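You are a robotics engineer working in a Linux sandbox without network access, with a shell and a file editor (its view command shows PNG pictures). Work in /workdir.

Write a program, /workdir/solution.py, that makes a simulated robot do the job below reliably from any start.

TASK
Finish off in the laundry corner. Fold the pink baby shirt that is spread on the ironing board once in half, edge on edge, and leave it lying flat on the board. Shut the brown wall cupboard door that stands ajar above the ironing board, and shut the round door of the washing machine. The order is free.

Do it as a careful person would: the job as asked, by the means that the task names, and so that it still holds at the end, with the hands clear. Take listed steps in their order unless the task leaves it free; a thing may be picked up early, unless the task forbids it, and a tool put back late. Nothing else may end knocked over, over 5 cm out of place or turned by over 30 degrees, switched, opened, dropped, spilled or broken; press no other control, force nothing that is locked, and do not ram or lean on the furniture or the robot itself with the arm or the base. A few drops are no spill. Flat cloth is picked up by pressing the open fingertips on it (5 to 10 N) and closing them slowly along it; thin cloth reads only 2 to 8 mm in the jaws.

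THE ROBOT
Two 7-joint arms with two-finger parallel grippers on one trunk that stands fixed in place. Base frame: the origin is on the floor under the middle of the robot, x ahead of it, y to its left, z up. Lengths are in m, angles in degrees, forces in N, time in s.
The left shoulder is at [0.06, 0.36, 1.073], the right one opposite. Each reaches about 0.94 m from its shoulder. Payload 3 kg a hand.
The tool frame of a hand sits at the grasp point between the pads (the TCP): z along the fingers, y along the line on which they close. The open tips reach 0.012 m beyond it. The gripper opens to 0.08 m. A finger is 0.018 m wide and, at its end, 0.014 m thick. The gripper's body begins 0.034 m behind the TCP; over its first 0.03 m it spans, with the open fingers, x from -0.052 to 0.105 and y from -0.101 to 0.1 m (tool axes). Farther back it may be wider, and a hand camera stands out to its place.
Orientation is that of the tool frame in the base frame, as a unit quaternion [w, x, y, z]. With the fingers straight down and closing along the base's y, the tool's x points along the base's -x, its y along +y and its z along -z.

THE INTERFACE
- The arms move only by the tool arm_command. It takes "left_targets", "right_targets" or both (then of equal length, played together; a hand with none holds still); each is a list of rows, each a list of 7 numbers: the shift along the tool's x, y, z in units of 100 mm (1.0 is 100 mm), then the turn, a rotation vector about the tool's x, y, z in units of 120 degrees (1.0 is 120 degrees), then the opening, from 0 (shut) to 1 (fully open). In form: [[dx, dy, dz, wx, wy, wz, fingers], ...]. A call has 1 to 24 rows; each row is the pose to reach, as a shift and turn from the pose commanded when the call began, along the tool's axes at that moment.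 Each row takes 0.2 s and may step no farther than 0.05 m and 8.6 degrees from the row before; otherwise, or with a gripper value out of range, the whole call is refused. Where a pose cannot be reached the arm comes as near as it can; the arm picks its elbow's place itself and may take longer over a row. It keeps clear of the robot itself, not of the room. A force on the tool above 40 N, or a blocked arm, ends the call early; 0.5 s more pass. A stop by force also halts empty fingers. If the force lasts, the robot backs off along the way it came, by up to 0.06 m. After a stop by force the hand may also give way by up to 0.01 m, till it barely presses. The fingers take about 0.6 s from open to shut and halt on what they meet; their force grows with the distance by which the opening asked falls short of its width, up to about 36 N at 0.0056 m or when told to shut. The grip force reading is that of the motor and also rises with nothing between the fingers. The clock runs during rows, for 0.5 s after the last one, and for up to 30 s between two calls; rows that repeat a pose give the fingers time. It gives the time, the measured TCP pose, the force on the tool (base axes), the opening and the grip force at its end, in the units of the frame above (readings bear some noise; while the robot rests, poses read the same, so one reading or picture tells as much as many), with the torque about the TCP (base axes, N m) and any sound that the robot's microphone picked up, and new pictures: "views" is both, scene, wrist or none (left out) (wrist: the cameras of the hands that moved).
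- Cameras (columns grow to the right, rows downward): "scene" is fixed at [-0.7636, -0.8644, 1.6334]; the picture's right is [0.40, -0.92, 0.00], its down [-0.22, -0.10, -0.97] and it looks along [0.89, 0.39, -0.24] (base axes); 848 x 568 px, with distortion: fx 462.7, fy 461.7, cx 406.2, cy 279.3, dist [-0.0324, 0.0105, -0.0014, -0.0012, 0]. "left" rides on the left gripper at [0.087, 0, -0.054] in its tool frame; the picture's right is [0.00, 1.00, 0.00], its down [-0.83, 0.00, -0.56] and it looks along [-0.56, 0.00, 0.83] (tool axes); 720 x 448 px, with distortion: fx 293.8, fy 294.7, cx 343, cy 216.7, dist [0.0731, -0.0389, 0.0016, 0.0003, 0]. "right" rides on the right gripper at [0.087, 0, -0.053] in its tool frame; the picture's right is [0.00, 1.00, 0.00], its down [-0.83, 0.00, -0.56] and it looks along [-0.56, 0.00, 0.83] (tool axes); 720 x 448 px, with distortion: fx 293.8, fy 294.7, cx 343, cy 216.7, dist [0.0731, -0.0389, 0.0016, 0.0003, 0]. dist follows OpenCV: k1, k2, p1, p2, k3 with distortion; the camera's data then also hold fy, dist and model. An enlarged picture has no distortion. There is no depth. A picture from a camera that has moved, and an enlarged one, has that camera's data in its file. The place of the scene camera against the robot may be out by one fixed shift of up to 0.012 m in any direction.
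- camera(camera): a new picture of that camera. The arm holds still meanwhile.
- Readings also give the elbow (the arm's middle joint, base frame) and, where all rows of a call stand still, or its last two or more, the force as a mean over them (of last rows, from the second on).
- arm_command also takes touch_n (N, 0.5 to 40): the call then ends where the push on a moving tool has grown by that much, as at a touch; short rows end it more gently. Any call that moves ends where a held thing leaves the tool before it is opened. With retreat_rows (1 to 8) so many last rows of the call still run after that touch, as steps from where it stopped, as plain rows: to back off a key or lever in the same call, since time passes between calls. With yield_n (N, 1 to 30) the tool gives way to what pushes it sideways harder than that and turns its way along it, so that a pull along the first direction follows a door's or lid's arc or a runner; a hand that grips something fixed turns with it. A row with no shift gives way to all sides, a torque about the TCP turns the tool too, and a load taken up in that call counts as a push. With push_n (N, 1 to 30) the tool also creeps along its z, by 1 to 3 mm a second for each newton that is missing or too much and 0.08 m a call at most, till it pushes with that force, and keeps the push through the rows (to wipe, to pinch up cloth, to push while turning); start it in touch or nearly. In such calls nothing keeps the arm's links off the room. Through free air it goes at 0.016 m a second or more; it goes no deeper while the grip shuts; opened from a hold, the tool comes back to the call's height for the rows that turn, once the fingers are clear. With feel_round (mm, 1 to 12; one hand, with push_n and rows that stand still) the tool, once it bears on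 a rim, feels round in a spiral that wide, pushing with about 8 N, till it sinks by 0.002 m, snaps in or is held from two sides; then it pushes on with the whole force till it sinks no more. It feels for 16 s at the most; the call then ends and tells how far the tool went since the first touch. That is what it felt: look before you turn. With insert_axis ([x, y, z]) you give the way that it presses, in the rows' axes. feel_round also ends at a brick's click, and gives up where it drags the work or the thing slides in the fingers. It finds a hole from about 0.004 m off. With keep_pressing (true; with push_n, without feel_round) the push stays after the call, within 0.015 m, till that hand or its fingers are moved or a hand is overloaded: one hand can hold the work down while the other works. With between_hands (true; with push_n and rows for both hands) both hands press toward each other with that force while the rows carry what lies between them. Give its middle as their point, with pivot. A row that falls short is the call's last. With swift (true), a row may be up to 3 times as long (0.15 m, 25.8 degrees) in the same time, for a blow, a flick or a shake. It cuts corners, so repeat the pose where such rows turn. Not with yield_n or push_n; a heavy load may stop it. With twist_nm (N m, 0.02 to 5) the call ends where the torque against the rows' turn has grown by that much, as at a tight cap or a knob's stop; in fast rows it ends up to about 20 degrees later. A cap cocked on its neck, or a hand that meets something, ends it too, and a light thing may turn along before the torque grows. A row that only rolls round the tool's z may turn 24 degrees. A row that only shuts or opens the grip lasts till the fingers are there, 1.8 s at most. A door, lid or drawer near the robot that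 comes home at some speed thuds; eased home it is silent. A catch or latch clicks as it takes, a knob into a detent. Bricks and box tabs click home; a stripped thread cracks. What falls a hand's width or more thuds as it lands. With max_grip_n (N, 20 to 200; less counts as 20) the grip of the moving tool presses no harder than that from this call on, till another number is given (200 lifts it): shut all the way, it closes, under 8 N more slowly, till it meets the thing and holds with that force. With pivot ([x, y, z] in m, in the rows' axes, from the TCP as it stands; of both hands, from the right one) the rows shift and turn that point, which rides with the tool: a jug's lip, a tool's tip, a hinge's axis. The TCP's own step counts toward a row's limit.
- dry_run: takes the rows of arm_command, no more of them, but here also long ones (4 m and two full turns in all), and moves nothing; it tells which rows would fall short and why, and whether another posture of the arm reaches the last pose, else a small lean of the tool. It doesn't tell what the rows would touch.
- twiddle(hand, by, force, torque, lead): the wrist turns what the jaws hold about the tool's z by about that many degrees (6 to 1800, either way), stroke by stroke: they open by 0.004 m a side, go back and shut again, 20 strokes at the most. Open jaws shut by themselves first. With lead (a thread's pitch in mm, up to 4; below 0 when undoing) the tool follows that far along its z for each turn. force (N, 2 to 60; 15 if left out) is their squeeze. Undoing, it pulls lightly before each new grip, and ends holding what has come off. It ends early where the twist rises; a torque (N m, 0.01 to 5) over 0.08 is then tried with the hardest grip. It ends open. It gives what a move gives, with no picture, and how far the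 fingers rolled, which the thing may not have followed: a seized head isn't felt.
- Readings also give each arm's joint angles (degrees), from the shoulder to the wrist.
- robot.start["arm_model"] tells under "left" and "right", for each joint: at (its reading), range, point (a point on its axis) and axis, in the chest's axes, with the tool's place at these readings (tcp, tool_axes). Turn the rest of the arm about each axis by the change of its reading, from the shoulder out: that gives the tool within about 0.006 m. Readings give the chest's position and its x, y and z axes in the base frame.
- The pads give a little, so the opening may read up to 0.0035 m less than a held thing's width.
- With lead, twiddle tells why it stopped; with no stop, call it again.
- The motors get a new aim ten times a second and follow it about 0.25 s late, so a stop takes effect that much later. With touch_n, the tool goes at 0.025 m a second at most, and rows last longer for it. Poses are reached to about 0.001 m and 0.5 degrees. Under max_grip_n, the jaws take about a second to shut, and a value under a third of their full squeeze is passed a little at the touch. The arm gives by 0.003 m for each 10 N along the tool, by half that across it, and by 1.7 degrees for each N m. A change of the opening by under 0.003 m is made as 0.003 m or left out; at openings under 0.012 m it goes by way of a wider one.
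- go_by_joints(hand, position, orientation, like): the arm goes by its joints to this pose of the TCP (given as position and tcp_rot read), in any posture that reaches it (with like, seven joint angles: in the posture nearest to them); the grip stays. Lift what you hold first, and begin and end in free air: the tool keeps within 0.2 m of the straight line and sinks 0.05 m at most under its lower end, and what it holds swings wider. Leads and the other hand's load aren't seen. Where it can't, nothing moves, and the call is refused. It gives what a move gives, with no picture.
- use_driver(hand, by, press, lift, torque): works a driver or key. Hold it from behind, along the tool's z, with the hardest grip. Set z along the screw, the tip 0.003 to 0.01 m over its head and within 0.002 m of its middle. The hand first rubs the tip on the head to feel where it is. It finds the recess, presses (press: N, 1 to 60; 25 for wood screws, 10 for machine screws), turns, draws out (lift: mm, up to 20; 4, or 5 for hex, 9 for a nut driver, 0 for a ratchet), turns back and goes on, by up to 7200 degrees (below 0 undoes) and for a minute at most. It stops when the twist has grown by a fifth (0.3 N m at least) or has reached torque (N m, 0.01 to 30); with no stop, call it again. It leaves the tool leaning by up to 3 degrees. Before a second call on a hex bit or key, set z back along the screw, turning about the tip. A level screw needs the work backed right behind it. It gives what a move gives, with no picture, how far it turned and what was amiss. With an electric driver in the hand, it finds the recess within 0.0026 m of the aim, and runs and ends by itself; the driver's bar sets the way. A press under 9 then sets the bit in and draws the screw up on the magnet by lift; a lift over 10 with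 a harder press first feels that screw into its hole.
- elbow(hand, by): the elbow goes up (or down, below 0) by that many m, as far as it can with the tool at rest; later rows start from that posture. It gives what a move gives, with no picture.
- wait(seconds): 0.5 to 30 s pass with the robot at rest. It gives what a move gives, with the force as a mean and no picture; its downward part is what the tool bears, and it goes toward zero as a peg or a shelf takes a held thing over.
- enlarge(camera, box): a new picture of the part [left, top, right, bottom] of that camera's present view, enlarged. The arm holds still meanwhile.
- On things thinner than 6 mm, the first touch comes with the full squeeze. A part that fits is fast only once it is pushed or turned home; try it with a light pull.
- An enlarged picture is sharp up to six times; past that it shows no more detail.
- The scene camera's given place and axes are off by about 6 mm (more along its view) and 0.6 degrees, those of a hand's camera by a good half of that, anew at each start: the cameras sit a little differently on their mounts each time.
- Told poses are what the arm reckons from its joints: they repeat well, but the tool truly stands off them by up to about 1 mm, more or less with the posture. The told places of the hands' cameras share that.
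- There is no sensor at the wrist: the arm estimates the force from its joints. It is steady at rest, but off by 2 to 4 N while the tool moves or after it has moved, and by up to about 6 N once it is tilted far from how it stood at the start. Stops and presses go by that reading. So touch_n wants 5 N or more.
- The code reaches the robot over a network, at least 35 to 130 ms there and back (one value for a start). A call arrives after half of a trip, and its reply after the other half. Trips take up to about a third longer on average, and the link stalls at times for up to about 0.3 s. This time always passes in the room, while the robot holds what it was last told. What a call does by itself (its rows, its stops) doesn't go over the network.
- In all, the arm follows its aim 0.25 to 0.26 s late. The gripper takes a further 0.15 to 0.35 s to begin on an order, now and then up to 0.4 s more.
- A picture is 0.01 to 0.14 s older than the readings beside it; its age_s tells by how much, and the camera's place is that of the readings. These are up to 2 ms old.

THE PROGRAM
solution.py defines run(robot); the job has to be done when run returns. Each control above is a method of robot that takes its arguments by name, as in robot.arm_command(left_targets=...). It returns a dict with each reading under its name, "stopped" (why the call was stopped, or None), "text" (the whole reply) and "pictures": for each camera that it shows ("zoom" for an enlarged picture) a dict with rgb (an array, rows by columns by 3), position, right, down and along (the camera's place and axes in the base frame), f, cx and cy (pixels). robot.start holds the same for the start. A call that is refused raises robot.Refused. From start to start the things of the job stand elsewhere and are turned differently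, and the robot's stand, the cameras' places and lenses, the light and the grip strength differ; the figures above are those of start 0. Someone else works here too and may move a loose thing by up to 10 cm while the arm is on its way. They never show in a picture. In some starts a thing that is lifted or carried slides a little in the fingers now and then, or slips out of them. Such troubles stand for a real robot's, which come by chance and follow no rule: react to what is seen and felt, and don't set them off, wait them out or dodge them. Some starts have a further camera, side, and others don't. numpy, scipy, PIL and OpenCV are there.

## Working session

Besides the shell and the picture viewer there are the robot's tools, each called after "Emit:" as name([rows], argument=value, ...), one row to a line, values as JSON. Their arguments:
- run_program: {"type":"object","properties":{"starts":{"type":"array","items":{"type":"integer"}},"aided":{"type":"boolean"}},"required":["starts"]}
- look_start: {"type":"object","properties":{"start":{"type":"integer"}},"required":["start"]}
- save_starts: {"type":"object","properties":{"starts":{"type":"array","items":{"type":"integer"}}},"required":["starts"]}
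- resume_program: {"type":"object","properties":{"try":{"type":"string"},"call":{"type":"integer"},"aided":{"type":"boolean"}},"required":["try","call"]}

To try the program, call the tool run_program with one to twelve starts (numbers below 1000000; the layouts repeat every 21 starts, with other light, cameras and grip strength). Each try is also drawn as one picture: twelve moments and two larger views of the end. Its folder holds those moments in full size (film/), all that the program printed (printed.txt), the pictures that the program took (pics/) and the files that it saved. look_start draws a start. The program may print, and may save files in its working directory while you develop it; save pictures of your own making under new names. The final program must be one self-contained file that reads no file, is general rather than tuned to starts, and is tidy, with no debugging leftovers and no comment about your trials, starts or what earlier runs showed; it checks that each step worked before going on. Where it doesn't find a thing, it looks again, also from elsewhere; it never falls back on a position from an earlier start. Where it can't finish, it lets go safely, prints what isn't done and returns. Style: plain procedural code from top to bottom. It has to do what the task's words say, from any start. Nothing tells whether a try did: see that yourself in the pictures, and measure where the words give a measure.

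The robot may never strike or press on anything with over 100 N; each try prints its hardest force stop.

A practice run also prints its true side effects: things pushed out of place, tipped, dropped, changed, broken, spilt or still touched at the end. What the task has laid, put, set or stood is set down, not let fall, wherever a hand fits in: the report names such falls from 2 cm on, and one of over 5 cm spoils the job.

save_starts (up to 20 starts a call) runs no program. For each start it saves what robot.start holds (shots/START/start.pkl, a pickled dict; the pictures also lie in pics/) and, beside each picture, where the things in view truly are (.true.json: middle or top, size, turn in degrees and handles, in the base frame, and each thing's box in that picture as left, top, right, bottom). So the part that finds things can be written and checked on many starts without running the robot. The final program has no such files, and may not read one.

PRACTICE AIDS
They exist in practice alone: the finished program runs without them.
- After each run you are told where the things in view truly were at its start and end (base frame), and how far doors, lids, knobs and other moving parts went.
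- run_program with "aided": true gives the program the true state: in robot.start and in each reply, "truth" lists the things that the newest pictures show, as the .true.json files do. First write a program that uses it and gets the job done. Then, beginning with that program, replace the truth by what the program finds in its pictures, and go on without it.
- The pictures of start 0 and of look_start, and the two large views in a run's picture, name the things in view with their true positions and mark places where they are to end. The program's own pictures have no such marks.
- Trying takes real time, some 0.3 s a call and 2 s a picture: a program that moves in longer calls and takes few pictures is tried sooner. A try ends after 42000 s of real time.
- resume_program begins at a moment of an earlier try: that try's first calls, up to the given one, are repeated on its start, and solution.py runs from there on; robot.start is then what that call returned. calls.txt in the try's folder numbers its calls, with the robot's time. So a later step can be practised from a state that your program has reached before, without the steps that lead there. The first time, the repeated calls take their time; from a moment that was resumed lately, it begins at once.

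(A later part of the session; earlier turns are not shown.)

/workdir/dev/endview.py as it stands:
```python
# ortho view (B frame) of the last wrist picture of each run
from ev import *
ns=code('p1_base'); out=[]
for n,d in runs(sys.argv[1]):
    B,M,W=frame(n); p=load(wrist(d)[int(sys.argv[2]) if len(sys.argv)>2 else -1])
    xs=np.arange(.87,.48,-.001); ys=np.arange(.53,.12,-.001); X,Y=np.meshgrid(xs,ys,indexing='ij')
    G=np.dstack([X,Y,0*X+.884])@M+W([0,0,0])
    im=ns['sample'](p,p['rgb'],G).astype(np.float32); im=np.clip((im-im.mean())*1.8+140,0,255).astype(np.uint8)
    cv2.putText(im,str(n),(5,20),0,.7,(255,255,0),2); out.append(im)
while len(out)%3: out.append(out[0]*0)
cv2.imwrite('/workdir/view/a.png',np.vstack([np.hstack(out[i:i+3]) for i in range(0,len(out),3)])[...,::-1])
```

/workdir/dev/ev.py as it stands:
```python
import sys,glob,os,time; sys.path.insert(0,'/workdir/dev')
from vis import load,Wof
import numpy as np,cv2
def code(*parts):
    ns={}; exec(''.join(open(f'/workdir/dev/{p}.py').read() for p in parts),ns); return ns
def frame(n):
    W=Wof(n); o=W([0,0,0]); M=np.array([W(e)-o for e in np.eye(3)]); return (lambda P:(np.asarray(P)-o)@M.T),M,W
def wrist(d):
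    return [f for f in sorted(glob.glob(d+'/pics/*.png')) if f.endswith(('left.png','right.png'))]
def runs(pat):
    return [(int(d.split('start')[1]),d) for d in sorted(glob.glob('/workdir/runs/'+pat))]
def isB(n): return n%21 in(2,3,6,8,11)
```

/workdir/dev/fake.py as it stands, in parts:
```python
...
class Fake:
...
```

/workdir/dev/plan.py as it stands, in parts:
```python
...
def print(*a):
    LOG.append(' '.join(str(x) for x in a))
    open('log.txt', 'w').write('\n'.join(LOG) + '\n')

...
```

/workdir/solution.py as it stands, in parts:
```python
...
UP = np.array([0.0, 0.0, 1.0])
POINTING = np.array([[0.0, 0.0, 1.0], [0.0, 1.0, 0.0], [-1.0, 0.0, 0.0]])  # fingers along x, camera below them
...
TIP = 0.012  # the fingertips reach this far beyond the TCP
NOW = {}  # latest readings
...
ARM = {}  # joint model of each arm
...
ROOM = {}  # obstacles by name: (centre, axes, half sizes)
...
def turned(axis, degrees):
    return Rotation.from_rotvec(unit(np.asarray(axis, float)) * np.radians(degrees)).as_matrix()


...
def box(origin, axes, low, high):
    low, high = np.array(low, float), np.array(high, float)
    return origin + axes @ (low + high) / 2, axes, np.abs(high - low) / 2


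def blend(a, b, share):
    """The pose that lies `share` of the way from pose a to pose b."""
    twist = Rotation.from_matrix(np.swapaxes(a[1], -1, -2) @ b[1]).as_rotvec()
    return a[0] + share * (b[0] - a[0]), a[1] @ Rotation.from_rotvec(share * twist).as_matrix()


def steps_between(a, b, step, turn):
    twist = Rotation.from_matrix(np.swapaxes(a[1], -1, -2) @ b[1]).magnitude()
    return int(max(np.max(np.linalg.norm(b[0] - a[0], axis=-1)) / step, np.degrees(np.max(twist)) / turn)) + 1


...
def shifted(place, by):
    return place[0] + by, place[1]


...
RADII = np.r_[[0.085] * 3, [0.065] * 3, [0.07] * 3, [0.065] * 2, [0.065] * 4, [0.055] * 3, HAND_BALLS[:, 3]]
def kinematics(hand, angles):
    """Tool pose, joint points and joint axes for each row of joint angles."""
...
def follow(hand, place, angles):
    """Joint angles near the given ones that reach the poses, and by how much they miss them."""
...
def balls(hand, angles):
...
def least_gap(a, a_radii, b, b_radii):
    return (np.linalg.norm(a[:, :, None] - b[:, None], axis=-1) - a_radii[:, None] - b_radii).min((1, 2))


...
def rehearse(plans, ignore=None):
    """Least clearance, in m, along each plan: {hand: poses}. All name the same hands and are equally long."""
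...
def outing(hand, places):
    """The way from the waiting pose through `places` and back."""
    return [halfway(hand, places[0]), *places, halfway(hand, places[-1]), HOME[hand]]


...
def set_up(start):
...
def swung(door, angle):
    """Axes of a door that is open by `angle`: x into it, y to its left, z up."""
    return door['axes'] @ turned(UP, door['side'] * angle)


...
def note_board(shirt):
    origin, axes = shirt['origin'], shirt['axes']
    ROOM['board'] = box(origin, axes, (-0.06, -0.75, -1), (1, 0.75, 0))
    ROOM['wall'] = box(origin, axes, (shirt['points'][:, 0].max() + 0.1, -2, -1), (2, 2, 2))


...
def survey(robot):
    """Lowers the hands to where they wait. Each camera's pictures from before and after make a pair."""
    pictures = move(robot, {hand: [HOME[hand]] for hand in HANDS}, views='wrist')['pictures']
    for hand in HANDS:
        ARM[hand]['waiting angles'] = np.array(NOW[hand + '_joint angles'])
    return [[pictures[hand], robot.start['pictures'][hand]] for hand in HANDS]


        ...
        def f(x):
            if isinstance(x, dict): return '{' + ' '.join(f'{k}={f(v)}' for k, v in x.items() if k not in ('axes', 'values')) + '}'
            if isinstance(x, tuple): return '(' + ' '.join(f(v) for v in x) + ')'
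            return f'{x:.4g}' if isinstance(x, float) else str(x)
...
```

```bash
cd /workdir/dev; cat > t6.py <<'EOF'
# what limits the washer push
import sys,time,itertools; sys.path.insert(0,'/workdir/dev')
from fake import *
from ev import frame
n=int(sys.argv[1])
ns={}; exec(open('/workdir/solution.py').read(),ns); f=Fake(n,ns); B,M,W=frame(n); Q=M.T
globals().update({k:v for k,v in ns.items() if not k.startswith('__')})
set_up(f.start); survey(f); print(ARM['left']['range'].T)
note_board(dict(origin=W([.52,.2,.885]),axes=Q,points=np.array([[.32,0,0]])))
ROOM['cupboard']=box(W([.646,.471,1.512]),Q,(-0.04,-1.5,0),(0.5,1.5,1))
def detail(way):
    q=np.array([NOW['left_joint angles']]); b=kinematics('left',q)[:2]; worst={}
    for leg,pl in enumerate(way):
        e=[pl[0][None],pl[1][None]]; c=steps_between(b,e,.06,14)
        for i in range(c):
            q,miss=follow('left',blend(b,e,(i+1)/c),q); ch=balls('left',q)
            d={'elbow':.004*(q[0,3]-32),'miss':.004-miss[0]+.05,'own':least_gap(ch[:,15:],RADII[15:],ch[:,:8],RADII[:8])[0]}
            lo,hi=ARM['left']['range'].T; d['limit']=.004*np.minimum(q-lo,hi-q).min()
            for name,(centre,axes,half) in ROOM.items():
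                if name=='door' and leg>2: continue
                out=np.abs((ch-centre)@axes)-half; g=(np.linalg.norm(np.maximum(out,0),axis=-1)+np.minimum(out.max(-1),0)-RADII)[0]; g[-8:]+=.03; d[name]=g[6:].min()
            for k,v in d.items():
                if v<worst.get(k,(9,))[0]: worst[k]=(round(float(v),3),leg)
        b=e
    return {k:v for k,v in worst.items() if v[0]<.04}
for hx,hy,hz in ((.381,1.277,.443),(.365,1.275,.443),(.365,1.29,.43),(.395,1.29,.43)):
  drum=dict(centre=W([hx+.05,hy-.24,hz])); ROOM['washer']=box(drum['centre'],Q,(-0.04,-0.3,-1),(0.6,0.3,0.55))
  door=dict(origin=W([hx,hy,hz]),axes=Q,angle=30.,side=-1,reach=.24,radius=.17)
  ROOM['door'] = box(door['origin'], swung(door, door['angle']), (-0.02, 0, -0.23),(0.06, 2 * door['side'] * door['reach'], 0.23))
  for beta in (37,45,53):
    rim=door['radius']+.015; spot=np.array([-.006,-(door['reach']+rim*np.cos(np.radians(beta))),rim*np.sin(np.radians(beta))])
    def touching(tool, angle, off=0.0):
        r = swung(door, .3 * angle) @ tool
        return door['origin'] + swung(door, angle) @ (spot - (off, 0, 0)) - TIP * r[:, 2], r
    opts=list(itertools.product((35,45),(0,-25,25),(0,-15,15),[(0,0,.25),(-.05,0,.25),(-.05,-.1,.25),(-.05,.1,.25)]))
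    ways=[]
    for pitch,lean,yaw,aside in opts:
        tool=turned(UP,yaw)@turned((1, 0, 0), lean) @ turned((0, 1, 0), pitch) @ POINTING
        before = touching(tool, door['angle'], 0.05); far = shifted(before, door['axes'] @ aside)
        arc = [touching(tool, angle) for angle in np.linspace(door['angle'], 0, 4)]
        ways.append(outing('left', [far, before, *arc, touching(tool, 0, 0.06), far]))
    room = np.minimum(rehearse([{'left': way[:3]} for way in ways]), rehearse([{'left': way} for way in ways], 'door'))
    plain=np.where([o[2]==0 for o in opts],room,-9)
    for i in {plain.argmax(),room.argmax()}: print((hx,hy,hz),beta,opts[i],round(room[i],3),detail(ways[i]))
EOF
cd /tmp/w; python3 /workdir/dev/t6.py 3
```

```text
[[-164.  -99. -164.    6. -164.  -33. -209.]
 [ 164.   99.  164.  174.  164.  179.  119.]]
(0.381, 1.277, 0.443) 37 (45, 0, 0, (-0.05, 0, 0.25)) 0.033 {'washer': (0.035, 9)}
(0.381, 1.277, 0.443) 45 (45, 0, 0, (-0.05, -0.1, 0.25)) 0.039 {}
(0.381, 1.277, 0.443) 53 (45, 0, 0, (-0.05, -0.1, 0.25)) 0.043 {}
(0.365, 1.275, 0.443) 37 (45, 0, 0, (-0.05, -0.1, 0.25)) 0.031 {'limit': (0.031, 6)}
(0.365, 1.275, 0.443) 45 (45, 0, 0, (-0.05, -0.1, 0.25)) 0.039 {'limit': (0.039, 2)}
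(0.365, 1.275, 0.443) 53 (45, 0, 0, (-0.05, -0.1, 0.25)) 0.042 {}
(0.365, 1.29, 0.43) 37 (45, 0, 0, (-0.05, 0, 0.25)) 0.028 {'limit': (0.039, 2), 'washer': (0.029, 6)}
(0.365, 1.29, 0.43) 45 (45, 0, 0, (-0.05, 0, 0.25)) 0.031 {'washer': (0.031, 6)}
(0.365, 1.29, 0.43) 53 (45, 0, 0, (-0.05, 0, 0.25)) 0.034 {'washer': (0.034, 6)}
(0.365, 1.29, 0.43) 53 (45, 0, 15, (-0.05, -0.1, 0.25)) 0.036 {'limit': (0.037, 6), 'door': (0.036, 2)}
(0.395, 1.29, 0.43) 37 (45, 0, 0, (-0.05, 0, 0.25)) 0.039 {'washer': (0.039, 6)}
(0.395, 1.29, 0.43) 45 (45, 0, 0, (-0.05, 0, 0.25)) 0.041 {}
(0.395, 1.29, 0.43) 53 (45, 25, -15, (-0.05, 0.1, 0.25)) 0.041 {}
(0.395, 1.29, 0.43) 53 (45, 0, 0, (-0.05, 0, 0.25)) 0.041 {}
```

```bash
cd /tmp/w; for a in 2,0.1,0 2,-0.1,0 2,0,15 2,0,-15 0,0.1,0 0,-0.1,0 0,0,15 0,0,-15; do (python3 /workdir/dev/t3.py $a | grep -v '^joints' | cut -c1-260) & done; wait; nproc
```

```text
== 0,0.1,0 sim 152.4 cpu 54.4 arm gap 0.041 [['right', '0.034'], ['left', '0.0585']]
    [105] folds [(1, 'right', 0, 0, -0.004), (1, 'right', 0, 0.06, 0.039), (1, 'right', 0, 0.1, 0.006)] best 0.06 0 0.03934
Trouble: no arm gets at the door
== 0,0,15 sim 122.0 cpu 54.9 arm gap 0.013 [['right', '0.034'], ['left', '-0.01733']]
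    [73] folds [(1, 'right', 0, 0.14, 0.002), (1, 'right', 0, 0.17, 0.007), (1, 'right', 0, 0.21, 0.002)] best 0.17 0 0.006813
== 0,0,-15 sim 152.6 cpu 54.9 arm gap 0.027 [['right', '0.034'], ['left', '0.0585']]
    [105] folds [(1, 'right', 0, 0.06, -0.004), (1, 'right', 0, 0.1, 0.028), (1, 'right', 0, 0.14, 0.04), (1, 'right', 0, 0.17, 0.043), (1, 'right', 0, 0.21, 0.027), (1, 'right', 0, 0.25, -0.018)] best 0.1 0 0.02835
== 0,-0.1,0 sim 153.8 cpu 56.6 arm gap 0.016 [['right', '0.034'], ['left', '0.0585']]
    [104] folds [(1, 'right', 0, 0.17, -0.013), (1, 'right', 0, 0.21, 0.015), (1, 'right', 0, 0.25, 0.017)] best 0.21 0 0.01489
== 2,-0.1,0 sim 172.3 cpu 62.2 arm gap 0.027 [['left', '0.034'], ['left', '0.0311']]
    [126] folds [(-1, 'left', 20, 0, 0.019)] best 0 20 0.01946
Trouble: no arm gets at the door
== 2,0,15 sim 145.6 cpu 64.1 arm gap 0.032 [['left', '0.034'], ['left', '-0.02197']]
    [100] folds [(-1, 'left', 20, 0, 0.023)] best 0 20 0.02322
Trouble: the arms find no way to fold the shirt
Trouble: the arms find no way to fold the shirt
Trouble: the arms find no way to fold the shirt
Not done: folding the shirt
== 2,0,-15 sim 133.5 cpu 65.5 arm gap 0.352 [['left', '0.034'], ['left', '0.0311']]
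    [134] folds [] best 0.06 0 -0.1008
Trouble: the arms find no way to fold the shirt
Trouble: the arms find no way to fold the shirt
Trouble: the arms find no way to fold the shirt
Not done: folding the shirt
== 2,0.1,0 sim 134.3 cpu 66.2 arm gap 0.366 [['left', '0.034'], ['left', '0.0311']]
    [134] folds [] best 0 0 -0.03973
2
```

Emit:
run_program(starts=[150,158,170,171,174,176,179,168,169,172,173,175])

```text
start 150: the program ran to its end; ended at 200 s after 65 calls; force stops 0; side effects: none; picture: runs/015_start150/film.png
truly, at the start (base frame, m): mending cupboard left door middle [0.571, 0.29, 1.774], turned to 25.0 degrees (shut 0.0, open 100.0); washing machine door middle [0.289, 1.065, 0.442], turned to 30.0 degrees (shut 0.0, open 130.0); pink baby shirt middle [0.692, 0.2, 0.88], its own corners [[0.52, 0.33, 0.882], [0.52, 0.07, 0.881], [0.751, -0.083, 0.882], [0.751, 0.483, 0.882]], 100% lying open; ironing board top top [0.68, 0.132, 0.879], turned -90.0 degrees
truly, at the end (base frame, m): mending cupboard left door middle [0.655, 0.275, 1.774], turned to 0.0 degrees (shut 0.0, open 100.0); washing machine door middle [0.409, 1.038, 0.442], turned to 0.0 degrees (shut 0.0, open 130.0); pink baby shirt middle [0.691, 0.306, 0.882], its own corners [[0.519, 0.327, 0.88], [0.522, 0.331, 0.888], [0.749, 0.482, 0.89], [0.751, 0.481, 0.881]], 54% lying open; ironing board top top [0.68, 0.132, 0.879], turned -90.0 degrees
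truly, parts that move: mending cupboard left door turns from 0 (shut) to 100 (open) degrees: 25 at the start, 0 to 25 on the way, 0 at the end; washing machine door turns from 0 (shut) to 130 (open) degrees: 30 at the start, 0 to 30 on the way, 0 at the end; mending cupboard right door turns from 0 (shut) to 100 (open) degrees: 0 at the start, 0 to 0 on the way, 0 at the end; washing machine program dial turns from 0 (shut) to 315 (open) degrees: 0 at the start, 0 to 0 on the way, 0 at the end; washing machine power button slides from 0 (shut) to 2 (open) mm: -0 at the start, -0 to -0 on the way, -0 at the end; washing machine drum turns from 0 (shut) to 120 (open) degrees: 0 at the start, 0 to 0 on the way, 0 at the end; washing machine soap drawer slides from 0 (shut) to 200 (open) mm: 0 at the start, 0 to 0 on the way, 0 at the end

start 158: the program ran to its end; ended at 198 s after 71 calls; force stops 1, the hardest at 40 N; side effects: none; picture: runs/015_start158/film.png
truly, at the start (base frame, m): mending cupboard left door middle [0.571, 0.29, 1.774], turned to 25.0 degrees (shut 0.0, open 100.0); washing machine door middle [0.289, 1.065, 0.442], turned to 30.0 degrees (shut 0.0, open 130.0); pink baby shirt middle [0.692, 0.2, 0.88], its own corners [[0.52, 0.33, 0.882], [0.52, 0.07, 0.881], [0.751, -0.083, 0.882], [0.751, 0.483, 0.882]], 100% lying open; ironing board top top [0.68, 0.132, 0.879], turned -90.0 degrees
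truly, at the end (base frame, m): washing machine door middle [0.409, 1.038, 0.442], turned to 0.0 degrees (shut 0.0, open 130.0); pink baby shirt middle [0.688, 0.306, 0.884], its own corners [[0.518, 0.326, 0.88], [0.515, 0.323, 0.89], [0.749, 0.478, 0.891], [0.751, 0.48, 0.882]], 53% lying open; ironing board top top [0.68, 0.132, 0.879], turned -90.0 degrees
truly, parts that move: mending cupboard left door turns from 0 (shut) to 100 (open) degrees: 25 at the start, 0 to 25 on the way, -0 at the end; washing machine door turns from 0 (shut) to 130 (open) degrees: 30 at the start, -0 to 30 on the way, 0 at the end; mending cupboard right door turns from 0 (shut) to 100 (open) degrees: 0 at the start, 0 to 0 on the way, 0 at the end; washing machine power button slides from 0 (shut) to 2 (open) mm: -0 at the start, -0 to -0 on the way, -0 at the end; washing machine program dial turns from 0 (shut) to 315 (open) degrees: 0 at the start, 0 to 0 on the way, 0 at the end; washing machine soap drawer slides from 0 (shut) to 200 (open) mm: 0 at the start, 0 to 0 on the way, 0 at the end; washing machine drum turns from 0 (shut) to 120 (open) degrees: 0 at the start, 0 to 0 on the way, 0 at the end

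start 170: the program ran to its end; ended at 195 s after 64 calls; force stops 0; side effects: none; picture: runs/015_start170/film.png
truly, at the start (base frame, m): mending cupboard left door middle [0.571, 0.29, 1.774], turned to 25.0 degrees (shut 0.0, open 100.0); washing machine door middle [0.289, 1.065, 0.442], turned to 30.0 degrees (shut 0.0, open 130.0); pink baby shirt middle [0.692, 0.2, 0.88], its own corners [[0.52, 0.33, 0.882], [0.52, 0.07, 0.881], [0.751, -0.083, 0.882], [0.751, 0.483, 0.882]], 100% lying open; ironing board top top [0.68, 0.132, 0.879], turned -90.0 degrees
truly, at the end (base frame, m): mending cupboard left door middle [0.655, 0.275, 1.774], turned to 0.0 degrees (shut 0.0, open 100.0); washing machine door middle [0.409, 1.038, 0.442], turned to 0.0 degrees (shut 0.0, open 130.0); pink baby shirt middle [0.69, 0.308, 0.883], its own corners [[0.519, 0.327, 0.88], [0.52, 0.333, 0.888], [0.749, 0.486, 0.891], [0.752, 0.48, 0.881]], 54% lying open; ironing board top top [0.68, 0.132, 0.879], turned -90.0 degrees
truly, parts that move: mending cupboard left door turns from 0 (shut) to 100 (open) degrees: 25 at the start, 0 to 25 on the way, 0 at the end; washing machine door turns from 0 (shut) to 130 (open) degrees: 30 at the start, 0 to 30 on the way, 0 at the end; mending cupboard right door turns from 0 (shut) to 100 (open) degrees: 0 at the start, 0 to 0 on the way, 0 at the end; washing machine program dial turns from 0 (shut) to 315 (open) degrees: 0 at the start, 0 to 0 on the way, 0 at the end; washing machine power button slides from 0 (shut) to 2 (open) mm: -0 at the start, -0 to -0 on the way, -0 at the end; washing machine drum turns from 0 (shut) to 120 (open) degrees: 0 at the start, 0 to 0 on the way, 0 at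 the end; washing machine soap drawer slides from 0 (shut) to 200 (open) mm: 0 at the start, 0 to 0 on the way, 0 at the end

start 171: the program ran to its end; ended at 203 s after 69 calls; force stops 1, the hardest at 40 N; side effects: none; picture: runs/015_start171/film.png
truly, at the start (base frame, m): mending cupboard left door middle [0.571, 0.29, 1.774], turned to 25.0 degrees (shut 0.0, open 100.0); washing machine door middle [0.289, 1.065, 0.442], turned to 30.0 degrees (shut 0.0, open 130.0); pink baby shirt middle [0.692, 0.2, 0.88], its own corners [[0.52, 0.33, 0.882], [0.52, 0.07, 0.881], [0.751, -0.083, 0.882], [0.751, 0.483, 0.882]], 100% lying open; ironing board top top [0.68, 0.132, 0.879], turned -90.0 degrees
truly, at the end (base frame, m): mending cupboard left door middle [0.655, 0.275, 1.774], turned to 0.0 degrees (shut 0.0, open 100.0); washing machine door middle [0.409, 1.038, 0.442], turned to 0.0 degrees (shut 0.0, open 130.0); pink baby shirt middle [0.689, 0.309, 0.882], its own corners [[0.519, 0.327, 0.88], [0.517, 0.333, 0.887], [0.748, 0.492, 0.885], [0.752, 0.48, 0.881]], 55% lying open; ironing board top top [0.68, 0.132, 0.879], turned -90.0 degrees
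truly, parts that move: mending cupboard left door turns from 0 (shut) to 100 (open) degrees: 25 at the start, 0 to 25 on the way, 0 at the end; washing machine door turns from 0 (shut) to 130 (open) degrees: 30 at the start, -0 to 30 on the way, 0 at the end; mending cupboard right door turns from 0 (shut) to 100 (open) degrees: 0 at the start, 0 to 0 on the way, 0 at the end; washing machine program dial turns from 0 (shut) to 315 (open) degrees: 0 at the start, 0 to 0 on the way, 0 at the end; washing machine power button slides from 0 (shut) to 2 (open) mm: -0 at the start, -0 to -0 on the way, -0 at the end; washing machine drum turns from 0 (shut) to 120 (open) degrees: 0 at the start, 0 to 0 on the way, 0 at the end; washing machine soap drawer slides from 0 (shut) to 200 (open) mm: 0 at the start, 0 to 0 on the way, 0 at the end

start 174: the program ran to its end; ended at 194 s after 65 calls; force stops 0; side effects: none; picture: runs/015_start174/film.png
truly, at the start (base frame, m): mending cupboard left door middle [0.571, 0.29, 1.774], turned to 25.0 degrees (shut 0.0, open 100.0); washing machine door middle [0.289, 1.065, 0.442], turned to 30.0 degrees (shut 0.0, open 130.0); pink baby shirt middle [0.692, 0.2, 0.88], its own corners [[0.52, 0.33, 0.882], [0.52, 0.07, 0.881], [0.751, -0.083, 0.882], [0.751, 0.483, 0.882]], 100% lying open; ironing board top top [0.68, 0.132, 0.879], turned -90.0 degrees; red clothes peg middle [0.758, 0.448, 1.525], turned -90.0 degrees
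truly, at the end (base frame, m): mending cupboard left door middle [0.655, 0.275, 1.774], turned to 0.0 degrees (shut 0.0, open 100.0); washing machine door middle [0.409, 1.038, 0.442], turned to 0.0 degrees (shut 0.0, open 130.0); pink baby shirt middle [0.69, 0.306, 0.882], its own corners [[0.52, 0.328, 0.88], [0.521, 0.323, 0.895], [0.746, 0.483, 0.889], [0.752, 0.481, 0.883]], 55% lying open; ironing board top top [0.68, 0.132, 0.879], turned -90.0 degrees
truly, parts that move: mending cupboard left door turns from 0 (shut) to 100 (open) degrees: 25 at the start, 0 to 25 on the way, 0 at the end; washing machine door turns from 0 (shut) to 130 (open) degrees: 30 at the start, 0 to 30 on the way, 0 at the end; mending cupboard right door turns from 0 (shut) to 100 (open) degrees: 0 at the start, 0 to 0 on the way, 0 at the end; washing machine power button slides from 0 (shut) to 2 (open) mm: -0 at the start, -0 to -0 on the way, -0 at the end; washing machine program dial turns from 0 (shut) to 315 (open) degrees: 0 at the start, 0 to 0 on the way, 0 at the end; washing machine drum turns from 0 (shut) to 120 (open) degrees: 0 at the start, 0 to 0 on the way, 0 at the end; washing machine soap drawer slides from 0 (shut) to 200 (open) mm: 0 at the start, 0 to 0 on the way, 0 at the end

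start 176: the program ran to its end; ended at 197 s after 67 calls; force stops 0; side effects: none; picture: runs/015_start176/film.png
truly, at the start (base frame, m): mending cupboard left door middle [0.571, 0.29, 1.774], turned to 25.0 degrees (shut 0.0, open 100.0); washing machine door middle [0.289, 1.065, 0.442], turned to 30.0 degrees (shut 0.0, open 130.0); pink baby shirt middle [0.692, 0.2, 0.88], its own corners [[0.52, 0.33, 0.882], [0.52, 0.07, 0.881], [0.751, -0.083, 0.882], [0.751, 0.483, 0.882]], 100% lying open; ironing board top top [0.68, 0.132, 0.879], turned -90.0 degrees
truly, at the end (base frame, m): mending cupboard left door middle [0.655, 0.275, 1.774], turned to -0.0 degrees (shut 0.0, open 100.0); washing machine door middle [0.409, 1.038, 0.442], turned to 0.0 degrees (shut 0.0, open 130.0); pink baby shirt middle [0.69, 0.31, 0.884], its own corners [[0.52, 0.327, 0.88], [0.521, 0.338, 0.89], [0.749, 0.49, 0.886], [0.753, 0.478, 0.881]], 55% lying open; ironing board top top [0.68, 0.132, 0.879], turned -90.0 degrees
truly, parts that move: mending cupboard left door turns from 0 (shut) to 100 (open) degrees: 25 at the start, -0 to 25 on the way, -0 at the end; washing machine door turns from 0 (shut) to 130 (open) degrees: 30 at the start, 0 to 30 on the way, 0 at the end; mending cupboard right door turns from 0 (shut) to 100 (open) degrees: 0 at the start, 0 to 0 on the way, 0 at the end; washing machine power button slides from 0 (shut) to 2 (open) mm: -0 at the start, -0 to -0 on the way, -0 at the end; washing machine program dial turns from 0 (shut) to 315 (open) degrees: 0 at the start, 0 to 0 on the way, 0 at the end; washing machine drum turns from 0 (shut) to 120 (open) degrees: 0 at the start, 0 to 0 on the way, 0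 at the end; washing machine soap drawer slides from 0 (shut) to 200 (open) mm: 0 at the start, 0 to 0 on the way, 0 at the end

start 179: the program ran to its end; ended at 203 s after 68 calls; force stops 1, the hardest at 40 N; side effects: none; picture: runs/015_start179/film.png
truly, at the start (base frame, m): mending cupboard left door middle [0.571, 0.29, 1.774], turned to 25.0 degrees (shut 0.0, open 100.0); washing machine door middle [0.289, 1.065, 0.442], turned to 30.0 degrees (shut 0.0, open 130.0); pink baby shirt middle [0.692, 0.2, 0.88], its own corners [[0.52, 0.33, 0.882], [0.52, 0.07, 0.881], [0.751, -0.083, 0.882], [0.751, 0.483, 0.882]], 100% lying open; ironing board top top [0.68, 0.132, 0.879], turned -90.0 degrees
truly, at the end (base frame, m): mending cupboard left door middle [0.655, 0.275, 1.774], turned to 0.0 degrees (shut 0.0, open 100.0); washing machine door middle [0.409, 1.038, 0.442], turned to 0.0 degrees (shut 0.0, open 130.0); pink baby shirt middle [0.691, 0.311, 0.882], its own corners [[0.519, 0.328, 0.88], [0.524, 0.345, 0.888], [0.75, 0.491, 0.886], [0.752, 0.48, 0.881]], 55% lying open; ironing board top top [0.68, 0.132, 0.879], turned -90.0 degrees
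truly, parts that move: mending cupboard left door turns from 0 (shut) to 100 (open) degrees: 25 at the start, 0 to 25 on the way, 0 at the end; washing machine door turns from 0 (shut) to 130 (open) degrees: 30 at the start, -0 to 30 on the way, 0 at the end; mending cupboard right door turns from 0 (shut) to 100 (open) degrees: 0 at the start, 0 to 0 on the way, 0 at the end; washing machine power button slides from 0 (shut) to 2 (open) mm: -0 at the start, -0 to -0 on the way, -0 at the end; washing machine program dial turns from 0 (shut) to 315 (open) degrees: 0 at the start, 0 to 0 on the way, 0 at the end; washing machine drum turns from 0 (shut) to 120 (open) degrees: 0 at the start, 0 to 0 on the way, 0 at the end; washing machine soap drawer slides from 0 (shut) to 200 (open) mm: 0 at the start, 0 to 0 on the way, 0 at the end

start 168: the program ran to its end; ended at 169 s after 70 calls; force stops 1, the hardest at 40 N; side effects: none; picture: runs/015_start168/film.png
truly, at the start (base frame, m): mending cupboard left door middle [0.397, -0.411, 1.774], turned to 25.0 degrees (shut 0.0, open 100.0); washing machine door middle [0.745, 0.337, 0.442], turned to 30.0 degrees (shut 0.0, open 130.0); pink baby shirt middle [0.418, -0.56, 0.88], its own corners [[0.389, -0.347, 0.882], [0.205, -0.53, 0.881], [0.26, -0.801, 0.882], [0.66, -0.402, 0.882]], 100% lying open; ironing board top top [0.362, -0.599, 0.879], turned -135.0 degrees; green clothes peg middle [0.522, -0.55, 1.525], turned -134.0 degrees; yellow clothes peg middle [0.556, -0.514, 1.525], turned -134.0 degrees; green clothes peg middle [0.54, -0.534, 1.525], turned -139.0 degrees; yellow clothes peg middle [0.572, -0.5, 1.525], turned -137.0 degrees; blue clothes peg middle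 [0.591, -0.485, 1.525], turned -133.0 degrees; green clothes peg middle [0.586, -0.586, 1.525], turned -133.0 degrees; green clothes peg middle [0.569, -0.603, 1.525], turned -135.0 degrees; yellow clothes peg middle [0.609, -0.567, 1.525], turned -131.0 degrees; yellow clothes peg middle [0.625, -0.548, 1.525], turned -133.0 degrees; blue clothes peg middle [0.64, -0.537, 1.525], turned -133.0 degrees; blue clothes peg middle [0.662, -0.517, 1.525], turned -135.0 degrees; red clothes peg middle [0.677, -0.504, 1.525], turned -132.0 degrees
truly, at the end (base frame, m): mending cupboard left door middle [0.446, -0.48, 1.774], turned to 0.0 degrees (shut 0.0, open 100.0); washing machine door middle [0.811, 0.232, 0.442], turned to 0.0 degrees (shut 0.0, open 130.0); pink baby shirt middle [0.431, -0.54, 0.882], its own corners [[0.294, -0.44, 0.888], [0.299, -0.425, 0.882], [0.347, -0.702, 0.882], [0.348, -0.709, 0.889]], 56% lying open; ironing board top top [0.362, -0.599, 0.879], turned -135.0 degrees; washing machine program dial middle [0.811, 0.243, 0.776], turned to 0.0 degrees (shut 0.0, open 315.0)
truly, parts that move: mending cupboard left door turns from 0 (shut) to 100 (open) degrees: 25 at the start, 0 to 25 on the way, 0 at the end; washing machine door turns from 0 (shut) to 130 (open) degrees: 30 at the start, -0 to 30 on the way, 0 at the end; washing machine program dial turns from 0 (shut) to 315 (open) degrees: 0 at the start, 0 to 0 on the way, 0 at the end; washing machine power button slides from 0 (shut) to 2 (open) mm: -0 at the start, -0 to -0 on the way, -0 at the end; washing machine drum turns from 0 (shut) to 120 (open) degrees: 0 at the start, 0 to 0 on the way, 0 at the end; washing machine soap drawer slides from 0 (shut) to 200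 (open) mm: 0 at the start, 0 to 0 on the way, 0 at the end

start 169: the program ran to its end; ended at 168 s after 67 calls; force stops 1, the hardest at 40 N; side effects: none; picture: runs/015_start169/film.png
truly, at the start (base frame, m): mending cupboard left door middle [0.397, -0.411, 1.774], turned to 25.0 degrees (shut 0.0, open 100.0); washing machine door middle [0.745, 0.337, 0.442], turned to 30.0 degrees (shut 0.0, open 130.0); pink baby shirt middle [0.418, -0.56, 0.88], its own corners [[0.389, -0.347, 0.882], [0.205, -0.53, 0.881], [0.26, -0.801, 0.882], [0.66, -0.402, 0.882]], 100% lying open; ironing board top top [0.362, -0.599, 0.879], turned -135.0 degrees
truly, at the end (base frame, m): mending cupboard left door middle [0.446, -0.48, 1.774], turned to 0.0 degrees (shut 0.0, open 100.0); washing machine door middle [0.811, 0.232, 0.442], turned to -0.0 degrees (shut 0.0, open 130.0); pink baby shirt middle [0.439, -0.539, 0.882], its own corners [[0.307, -0.431, 0.892], [0.3, -0.437, 0.881], [0.358, -0.71, 0.882], [0.356, -0.7, 0.888]], 55% lying open; ironing board top top [0.362, -0.599, 0.879], turned -135.0 degrees; washing machine program dial middle [0.811, 0.243, 0.776], turned to 0.0 degrees (shut 0.0, open 315.0)
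truly, parts that move: mending cupboard left door turns from 0 (shut) to 100 (open) degrees: 25 at the start, 0 to 25 on the way, 0 at the end; washing machine door turns from 0 (shut) to 130 (open) degrees: 30 at the start, -0 to 30 on the way, -0 at the end; washing machine program dial turns from 0 (shut) to 315 (open) degrees: 0 at the start, 0 to 0 on the way, 0 at the end; mending cupboard right door turns from 0 (shut) to 100 (open) degrees: 0 at the start, 0 to 0 on the way, 0 at the end; washing machine power button slides from 0 (shut) to 2 (open) mm: -0 at the start, -0 to -0 on the way, -0 at the end; washing machine soap drawer slides from 0 (shut) to 200 (open) mm: 0 at the start, 0 to 0 on the way, 0 at the end; washing machine drum turns from 0 (shut) to 120 (open) degrees: 0 at the start, 0 to 0 on the way, 0 at the end

start 172: the program ran to its end; ended at 183 s after 68 calls; force stops 0; side effects: none; picture: runs/015_start172/film.png
truly, at the start (base frame, m): mending cupboard left door middle [0.397, -0.411, 1.774], turned to 25.0 degrees (shut 0.0, open 100.0); washing machine door middle [0.745, 0.337, 0.442], turned to 30.0 degrees (shut 0.0, open 130.0); pink baby shirt middle [0.418, -0.56, 0.88], its own corners [[0.389, -0.347, 0.882], [0.205, -0.53, 0.881], [0.26, -0.801, 0.882], [0.66, -0.402, 0.882]], 100% lying open; ironing board top top [0.362, -0.599, 0.879], turned -135.0 degrees; green clothes peg middle [0.522, -0.55, 1.525], turned -134.0 degrees; yellow clothes peg middle [0.556, -0.514, 1.525], turned -134.0 degrees; green clothes peg middle [0.54, -0.534, 1.525], turned -139.0 degrees; yellow clothes peg middle [0.572, -0.5, 1.525], turned -137.0 degrees; blue clothes peg middle [0.591, -0.485, 1.525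], turned -133.0 degrees; blue clothes peg middle [0.604, -0.464, 1.525], turned -137.0 degrees; red clothes peg middle [0.624, -0.451, 1.525], turned -132.0 degrees; red clothes peg middle [0.641, -0.431, 1.525], turned -135.0 degrees
truly, at the end (base frame, m): mending cupboard left door middle [0.446, -0.48, 1.774], turned to -0.0 degrees (shut 0.0, open 100.0); washing machine door middle [0.811, 0.232, 0.442], turned to 0.0 degrees (shut 0.0, open 130.0); pink baby shirt middle [0.434, -0.54, 0.882], its own corners [[0.294, -0.444, 0.887], [0.301, -0.427, 0.88], [0.353, -0.701, 0.881], [0.349, -0.71, 0.888]], 58% lying open; ironing board top top [0.362, -0.599, 0.879], turned -135.0 degrees
truly, parts that move: mending cupboard left door turns from 0 (shut) to 100 (open) degrees: 25 at the start, 0 to 25 on the way, -0 at the end; washing machine door turns from 0 (shut) to 130 (open) degrees: 30 at the start, 0 to 30 on the way, 0 at the end; washing machine program dial turns from 0 (shut) to 315 (open) degrees: 0 at the start, 0 to 0 on the way, 0 at the end; mending cupboard right door turns from 0 (shut) to 100 (open) degrees: 0 at the start, 0 to 0 on the way, 0 at the end; washing machine power button slides from 0 (shut) to 2 (open) mm: -0 at the start, -0 to -0 on the way, -0 at the end; washing machine drum turns from 0 (shut) to 120 (open) degrees: 0 at the start, 0 to 0 on the way, 0 at the end; washing machine soap drawer slides from 0 (shut) to 200 (open) mm: 0 at the start, 0 to 0 on the way, 0 at the end

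start 173: the program ran to its end; ended at 174 s after 67 calls; force stops 1, the hardest at 40 N; side effects: none; picture: runs/015_start173/film.png
truly, at the start (base frame, m): mending cupboard left door middle [0.397, -0.411, 1.774], turned to 25.0 degrees (shut 0.0, open 100.0); washing machine door middle [0.745, 0.337, 0.442], turned to 30.0 degrees (shut 0.0, open 130.0); pink baby shirt middle [0.418, -0.56, 0.88], its own corners [[0.389, -0.347, 0.882], [0.205, -0.53, 0.881], [0.26, -0.801, 0.882], [0.66, -0.402, 0.882]], 100% lying open; ironing board top top [0.362, -0.599, 0.879], turned -135.0 degrees; green clothes peg middle [0.522, -0.55, 1.525], turned -134.0 degrees; yellow clothes peg middle [0.556, -0.514, 1.525], turned -134.0 degrees; green clothes peg middle [0.54, -0.534, 1.525], turned -139.0 degrees; yellow clothes peg middle [0.572, -0.5, 1.525], turned -137.0 degrees; blue clothes peg middle [0.591, -0.485, 1.525], turned -133.0 degrees; blue clothes peg middle [0.604, -0.464, 1.525], turned -137.0 degrees; green clothes peg middle [0.586, -0.586, 1.525], turned -133.0 degrees; green clothes peg middle [0.569, -0.603, 1.525], turned -135.0 degrees; yellow clothes peg middle [0.609, -0.567, 1.525], turned -131.0 degrees; yellow clothes peg middle [0.625, -0.548, 1.525], turned -133.0 degrees; blue clothes peg middle [0.64, -0.537, 1.525], turned -133.0 degrees; blue clothes peg middle [0.662, -0.517, 1.525], turned -135.0 degrees
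truly, at the end (base frame, m): mending cupboard left door middle [0.446, -0.48, 1.774], turned to 0.0 degrees (shut 0.0, open 100.0); washing machine door middle [0.811, 0.232, 0.442], turned to 0.0 degrees (shut 0.0, open 130.0); pink baby shirt middle [0.434, -0.541, 0.882], its own corners [[0.293, -0.447, 0.888], [0.302, -0.428, 0.88], [0.356, -0.701, 0.881], [0.348, -0.711, 0.887]], 58% lying open; ironing board top top [0.362, -0.599, 0.879], turned -135.0 degrees; washing machine program dial middle [0.811, 0.243, 0.776], turned to 0.0 degrees (shut 0.0, open 315.0)
truly, parts that move: mending cupboard left door turns from 0 (shut) to 100 (open) degrees: 25 at the start, 0 to 25 on the way, 0 at the end; washing machine door turns from 0 (shut) to 130 (open) degrees: 30 at the start, 0 to 30 on the way, 0 at the end; washing machine program dial turns from 0 (shut) to 315 (open) degrees: 0 at the start, 0 to 0 on the way, 0 at the end; washing machine power button slides from 0 (shut) to 2 (open) mm: -0 at the start, -0 to -0 on the way, -0 at the end; washing machine drum turns from 0 (shut) to 120 (open) degrees: 0 at the start, 0 to 0 on the way, 0 at the end; washing machine soap drawer slides from 0 (shut) to 200 (open) mm: 0 at the start, 0 to 0 on the way, 0 at the end

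start 175: the program ran to its end; ended at 170 s after 66 calls; force stops 1, the hardest at 40 N; side effects: none; picture: runs/015_start175/film.png
truly, at the start (base frame, m): mending cupboard left door middle [0.397, -0.411, 1.774], turned to 25.0 degrees (shut 0.0, open 100.0); washing machine door middle [0.745, 0.337, 0.442], turned to 30.0 degrees (shut 0.0, open 130.0); pink baby shirt middle [0.418, -0.56, 0.88], its own corners [[0.389, -0.347, 0.882], [0.205, -0.53, 0.881], [0.26, -0.801, 0.882], [0.66, -0.402, 0.882]], 100% lying open; ironing board top top [0.362, -0.599, 0.879], turned -135.0 degrees; green clothes peg middle [0.522, -0.55, 1.525], turned -134.0 degrees; yellow clothes peg middle [0.556, -0.514, 1.525], turned -134.0 degrees; green clothes peg middle [0.54, -0.534, 1.525], turned -139.0 degrees; yellow clothes peg middle [0.572, -0.5, 1.525], turned -137.0 degrees; blue clothes peg middle [0.591, -0.485, 1.525], turned -133.0 degrees; blue clothes peg middle [0.604, -0.464, 1.525], turned -137.0 degrees; red clothes peg middle [0.624, -0.451, 1.525], turned -132.0 degrees; green clothes peg middle [0.586, -0.586, 1.525], turned -133.0 degrees; green clothes peg middle [0.569, -0.603, 1.525], turned -135.0 degrees; yellow clothes peg middle [0.609, -0.567, 1.525], turned -131.0 degrees; yellow clothes peg middle [0.625, -0.548, 1.525], turned -133.0 degrees; blue clothes peg middle [0.662, -0.517, 1.525], turned -135.0 degrees
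truly, at the end (base frame, m): mending cupboard left door middle [0.446, -0.48, 1.774], turned to 0.0 degrees (shut 0.0, open 100.0); washing machine door middle [0.811, 0.232, 0.442], turned to -0.0 degrees (shut 0.0, open 130.0); pink baby shirt middle [0.439, -0.539, 0.882], its own corners [[0.31, -0.429, 0.893], [0.298, -0.439, 0.881], [0.356, -0.712, 0.882], [0.357, -0.696, 0.891]], 56% lying open; ironing board top top [0.362, -0.599, 0.879], turned -135.0 degrees; washing machine program dial middle [0.811, 0.243, 0.776], turned to 0.0 degrees (shut 0.0, open 315.0)
truly, parts that move: mending cupboard left door turns from 0 (shut) to 100 (open) degrees: 25 at the start, 0 to 25 on the way, 0 at the end; washing machine door turns from 0 (shut) to 130 (open) degrees: 30 at the start, -0 to 30 on the way, -0 at the end; washing machine program dial turns from 0 (shut) to 315 (open) degrees: 0 at the start, 0 to 0 on the way, 0 at the end; washing machine power button slides from 0 (shut) to 2 (open) mm: -0 at the start, -0 to -0 on the way, -0 at the end; washing machine drum turns from 0 (shut) to 120 (open) degrees: 0 at the start, 0 to 0 on the way, 0 at the end; washing machine soap drawer slides from 0 (shut) to 200 (open) mm: 0 at the start, 0 to 0 on the way, 0 at the end
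```

```bash
cd /workdir; cp solution.py dev/solution_015.py; cat runs/015_start*/printed.txt | head; for d in runs/015_start*; do echo $d $(grep -E 'push (left|right)' $d/log.txt | awk '{print $4}') $(grep -E 'result' $d/log.txt | cut -d' ' -f3-) $(grep -c pinch $d/log.txt) $(grep posture $d/log.txt | awk '{print $4}' | tr -d '[,'); done; cd dev; python3 endview.py '/workdir/runs/015_start*' | tail -3
```

```text
runs/015_start150 0.034 0.0319 0.4876 [0.302 0.278] [0.308 0.555] 2 6.7 14.1 7.2 11.1 11.8 4.3 13.4 4.6 -16.6 -0.7 4.0
runs/015_start158 0.034 0.01027 0.4668 [0.304 0.272] [0.308 0.554] 2 6.9 16.9 6.0 9.9 12.6 4.6 11.1 3.5 -18.1 -1.8 3.1
runs/015_start168 0.034 0.05625 0.4931 [0.305 0.277] [0.31 0.557] 2 9.2 0.7 10.3 10.9 -6.1 8.3 0.3 -14.4 -1.0 1.8
runs/015_start169 0.034 0.05961 0.509 [0.304 0.277] [0.304 0.547] 2 7.8 0.9 10.0 7.5 -2.5 5.9 0.3 -14.9 -1.0 1.6
runs/015_start170 0.034 0.03106 0.5018 [0.306 0.284] [0.308 0.556] 2 6.9 16.1 6.6 9.9 19.2 4.7 12.2 3.8 -17.6 -1.4 3.3
runs/015_start171 0.034 0.03488 0.4998 [0.306 0.28 ] [0.306 0.556] 2 6.9 17.4 6.6 10.5 11.4 3.9 13.2 3.8 -17.2 -1.7 3.4
runs/015_start172 0.034 0.06039 0.5109 [0.307 0.279] [0.31 0.557] 2 9.2 8.5 0.4 3.5 11.7 -4.3 3.9 0.0 -15.0 1.2 1.5
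runs/015_start173 0.034 0.05446 0.501 [0.303 0.276] [0.308 0.557] 2 8.6 0.6 8.2 9.6 -3.3 5.6 0.1 -14.3 -0.3 1.6
runs/015_start174 0.034 0.01381 0.4923 [0.306 0.28 ] [0.306 0.554] 2 6.8 18.7 7.0 10.3 12.6 5.0 13.5 3.5 -17.9 -1.5 3.3
runs/015_start175 0.034 0.05941 0.4991 [0.306 0.279] [0.31 0.557] 2 8.1 0.6 10.6 7.9 -4.6 4.5 0.3 -14.8 -2.1 1.7
runs/015_start176 0.034 0.02797 0.5007 [0.31 0.28] [0.31 0.556] 2 6.9 17.0 7.4 10.2 18.6 5.2 14.1 3.9 -17.4 -0.8 3.6
runs/015_start179 0.034 0.01825 0.5094 [0.304 0.276] [0.306 0.554] 2 6.8 17.5 6.6 9.5 18.8 4.5 13.1 3.7 -17.3 -0.2 3.3Traceback (most recent call last):
  File "/workdir/dev/endview.py", line 11, in <module>
    cv2.imwrite('/workdir/view/a.png',np.vstack([np.hstack(out[i:i+3]) for i in range(0,len(out),3)])[...,::-1])
                                      ~~~~~~~~~^^^^^^^^^^^^^^^^^^^^^^^^^^^^^^^^^^^^^^^^^^^^^^^^^^^^^^
    return _nx.concatenate(arrs, 0, dtype=dtype, casting=casting)
           ~~~~~~~~~~~~~~~^^^^^^^^^^^^^^^^^^^^^^^^^^^^^^^^^^^^^^^
ValueError: need at least one array to concatenate
```

```bash
cd /workdir; for n in 158 174 179 171 150; do echo $n; grep -E 'drum \{|hatch|push left|cupboard|latch' runs/015_start$n/log.txt; done; cat dev/endview.py
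```

```text
158
[12] cupboard {origin=[0.643 0.474 1.517] angle=24.56 side=-1 width=0.3834}
[12] push left 0.034 24.56 [0.643 0.474 1.517]
[46] cupboard {origin=[0.645 0.232 1.522] angle=0}
[69] drum {centre=[0.412 1.035 0.472] heading=-0.01279 radius=0.1624}
[91] drum {centre=[0.427 1.045 0.446] heading=0.0004409 radius=0.1694}
[91] hatch score 0.8935
[91] hatch {origin=[0.385 1.284 0.446] side=-1 angle=29.5 reach=0.2394 radius=0.1736}
[91] push left 0.01027 29.5 [0.385 1.284 0.446]
[120] latch stop True stopped in row 1 (left hand): the force on the tool passed its limit at 40 N (the readings
[142] hatch score 0.9065
[142] hatch {origin=[0.376 0.806 0.446] side=1 angle=0.03327 reach=0.2394 radius=0.1699}
174
[12] cupboard {origin=[0.652 0.465 1.52 ] angle=24.52 side=-1 width=0.3855}
[12] push left 0.034 24.52 [0.652 0.465 1.52 ]
[45] cupboard {origin=[0.651 0.211 1.519] angle=0}
[70] drum {centre=[0.406 1.028 0.467] heading=-0.005517 radius=0.1628}
[90] drum {centre=[0.418 1.037 0.444] heading=0.007123 radius=0.1686}
[90] hatch score 0.9144
[90] hatch {origin=[0.372 1.276 0.444] side=-1 angle=29.31 reach=0.2386 radius=0.1688}
[90] push left 0.01381 29.31 [0.372 1.276 0.444]
[140] hatch score 0.9407
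[140] hatch {origin=[0.373 0.798 0.444] side=1 angle=0.1631 reach=0.2386 radius=0.1693}
179
[12] cupboard {origin=[0.651 0.469 1.51 ] angle=24.64 side=-1 width=0.3873}
[12] push left 0.034 24.64 [0.651 0.469 1.51 ]
[45] cupboard {origin=[0.651 0.216 1.514] angle=0}
[68] drum {centre=[0.408 1.029 0.461] heading=-0.0175 radius=0.1638}
[91] drum {centre=[0.419 1.037 0.44 ] heading=-0.001123 radius=0.1697}
[91] hatch score 0.8883
[91] hatch {origin=[0.379 1.277 0.44 ] side=-1 angle=29.59 reach=0.2397 radius=0.172}
[91] push left 0.01825 29.59 [0.379 1.277 0.44 ]
[121] latch stop True stopped in row 1 (left hand): the force on the tool passed its limit at 40 N (the readings
[145] hatch score 0.9052
[145] hatch {origin=[0.378 1.277 0.44 ] side=-1 angle=0.1664 reach=0.2397 radius=0.1721}
171
[12] cupboard {origin=[0.648 0.467 1.51 ] angle=24.59 side=-1 width=0.3863}
[12] push left 0.034 24.59 [0.648 0.467 1.51 ]
[45] cupboard {origin=[0.649 0.217 1.515] angle=0}
[70] drum {centre=[0.425 1.036 0.435] heading=0.003907 radius=0.1702}
[92] drum {centre=[0.423 1.035 0.437] heading=0.01207 radius=0.17}
[92] hatch score 0.9305
[92] hatch {origin=[0.377 1.274 0.437] side=-1 angle=29.86 reach=0.24 radius=0.1716}
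[92] push left 0.03488 29.86 [0.377 1.274 0.437]
[122] latch stop True stopped in row 1 (left hand): the force on the tool passed its limit at 40 N (the readings
[146] hatch score 0.9214
[146] hatch {origin=[0.365 1.274 0.437] side=-1 angle=0.5621 reach=0.24 radius=0.1681}
150
[12] cupboard {origin=[0.643 0.463 1.508] angle=24.52 side=-1 width=0.3839}
[12] push left 0.034 24.52 [0.643 0.463 1.508]
[48] cupboard {origin=[0.643 0.209 1.508] angle=0}
[72] drum {centre=[0.416 1.033 0.446] heading=0.007696 radius=0.1688}
[93] drum {centre=[0.417 1.033 0.445] heading=0.004352 radius=0.1696}
[93] hatch score 0.8808
[93] hatch {origin=[0.363 1.273 0.445] side=-1 angle=29.58 reach=0.2396 radius=0.1682}
[93] push left 0.0319 29.58 [0.363 1.273 0.445]
[145] hatch score 0.8807
[145] hatch {origin=[0.369 1.273 0.445] side=-1 angle=0.2657 reach=0.2396 radius=0.1712}
# ortho view (B frame) of the last wrist picture of each run
from ev import *
ns=code('p1_base'); out=[]
for n,d in runs(sys.argv[1]):
    B,M,W=frame(n); p=load(wrist(d)[int(sys.argv[2]) if len(sys.argv)>2 else -1])
    xs=np.arange(.87,.48,-.001); ys=np.arange(.53,.12,-.001); X,Y=np.meshgrid(xs,ys,indexing='ij')
    G=np.dstack([X,Y,0*X+.884])@M+W([0,0,0])
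    im=ns['sample'](p,p['rgb'],G).astype(np.float32); im=np.clip((im-im.mean())*1.8+140,0,255).astype(np.uint8)
    cv2.putText(im,str(n),(5,20),0,.7,(255,255,0),2); out.append(im)
while len(out)%3: out.append(out[0]*0)
cv2.imwrite('/workdir/view/a.png',np.vstack([np.hstack(out[i:i+3]) for i in range(0,len(out),3)])[...,::-1])
```

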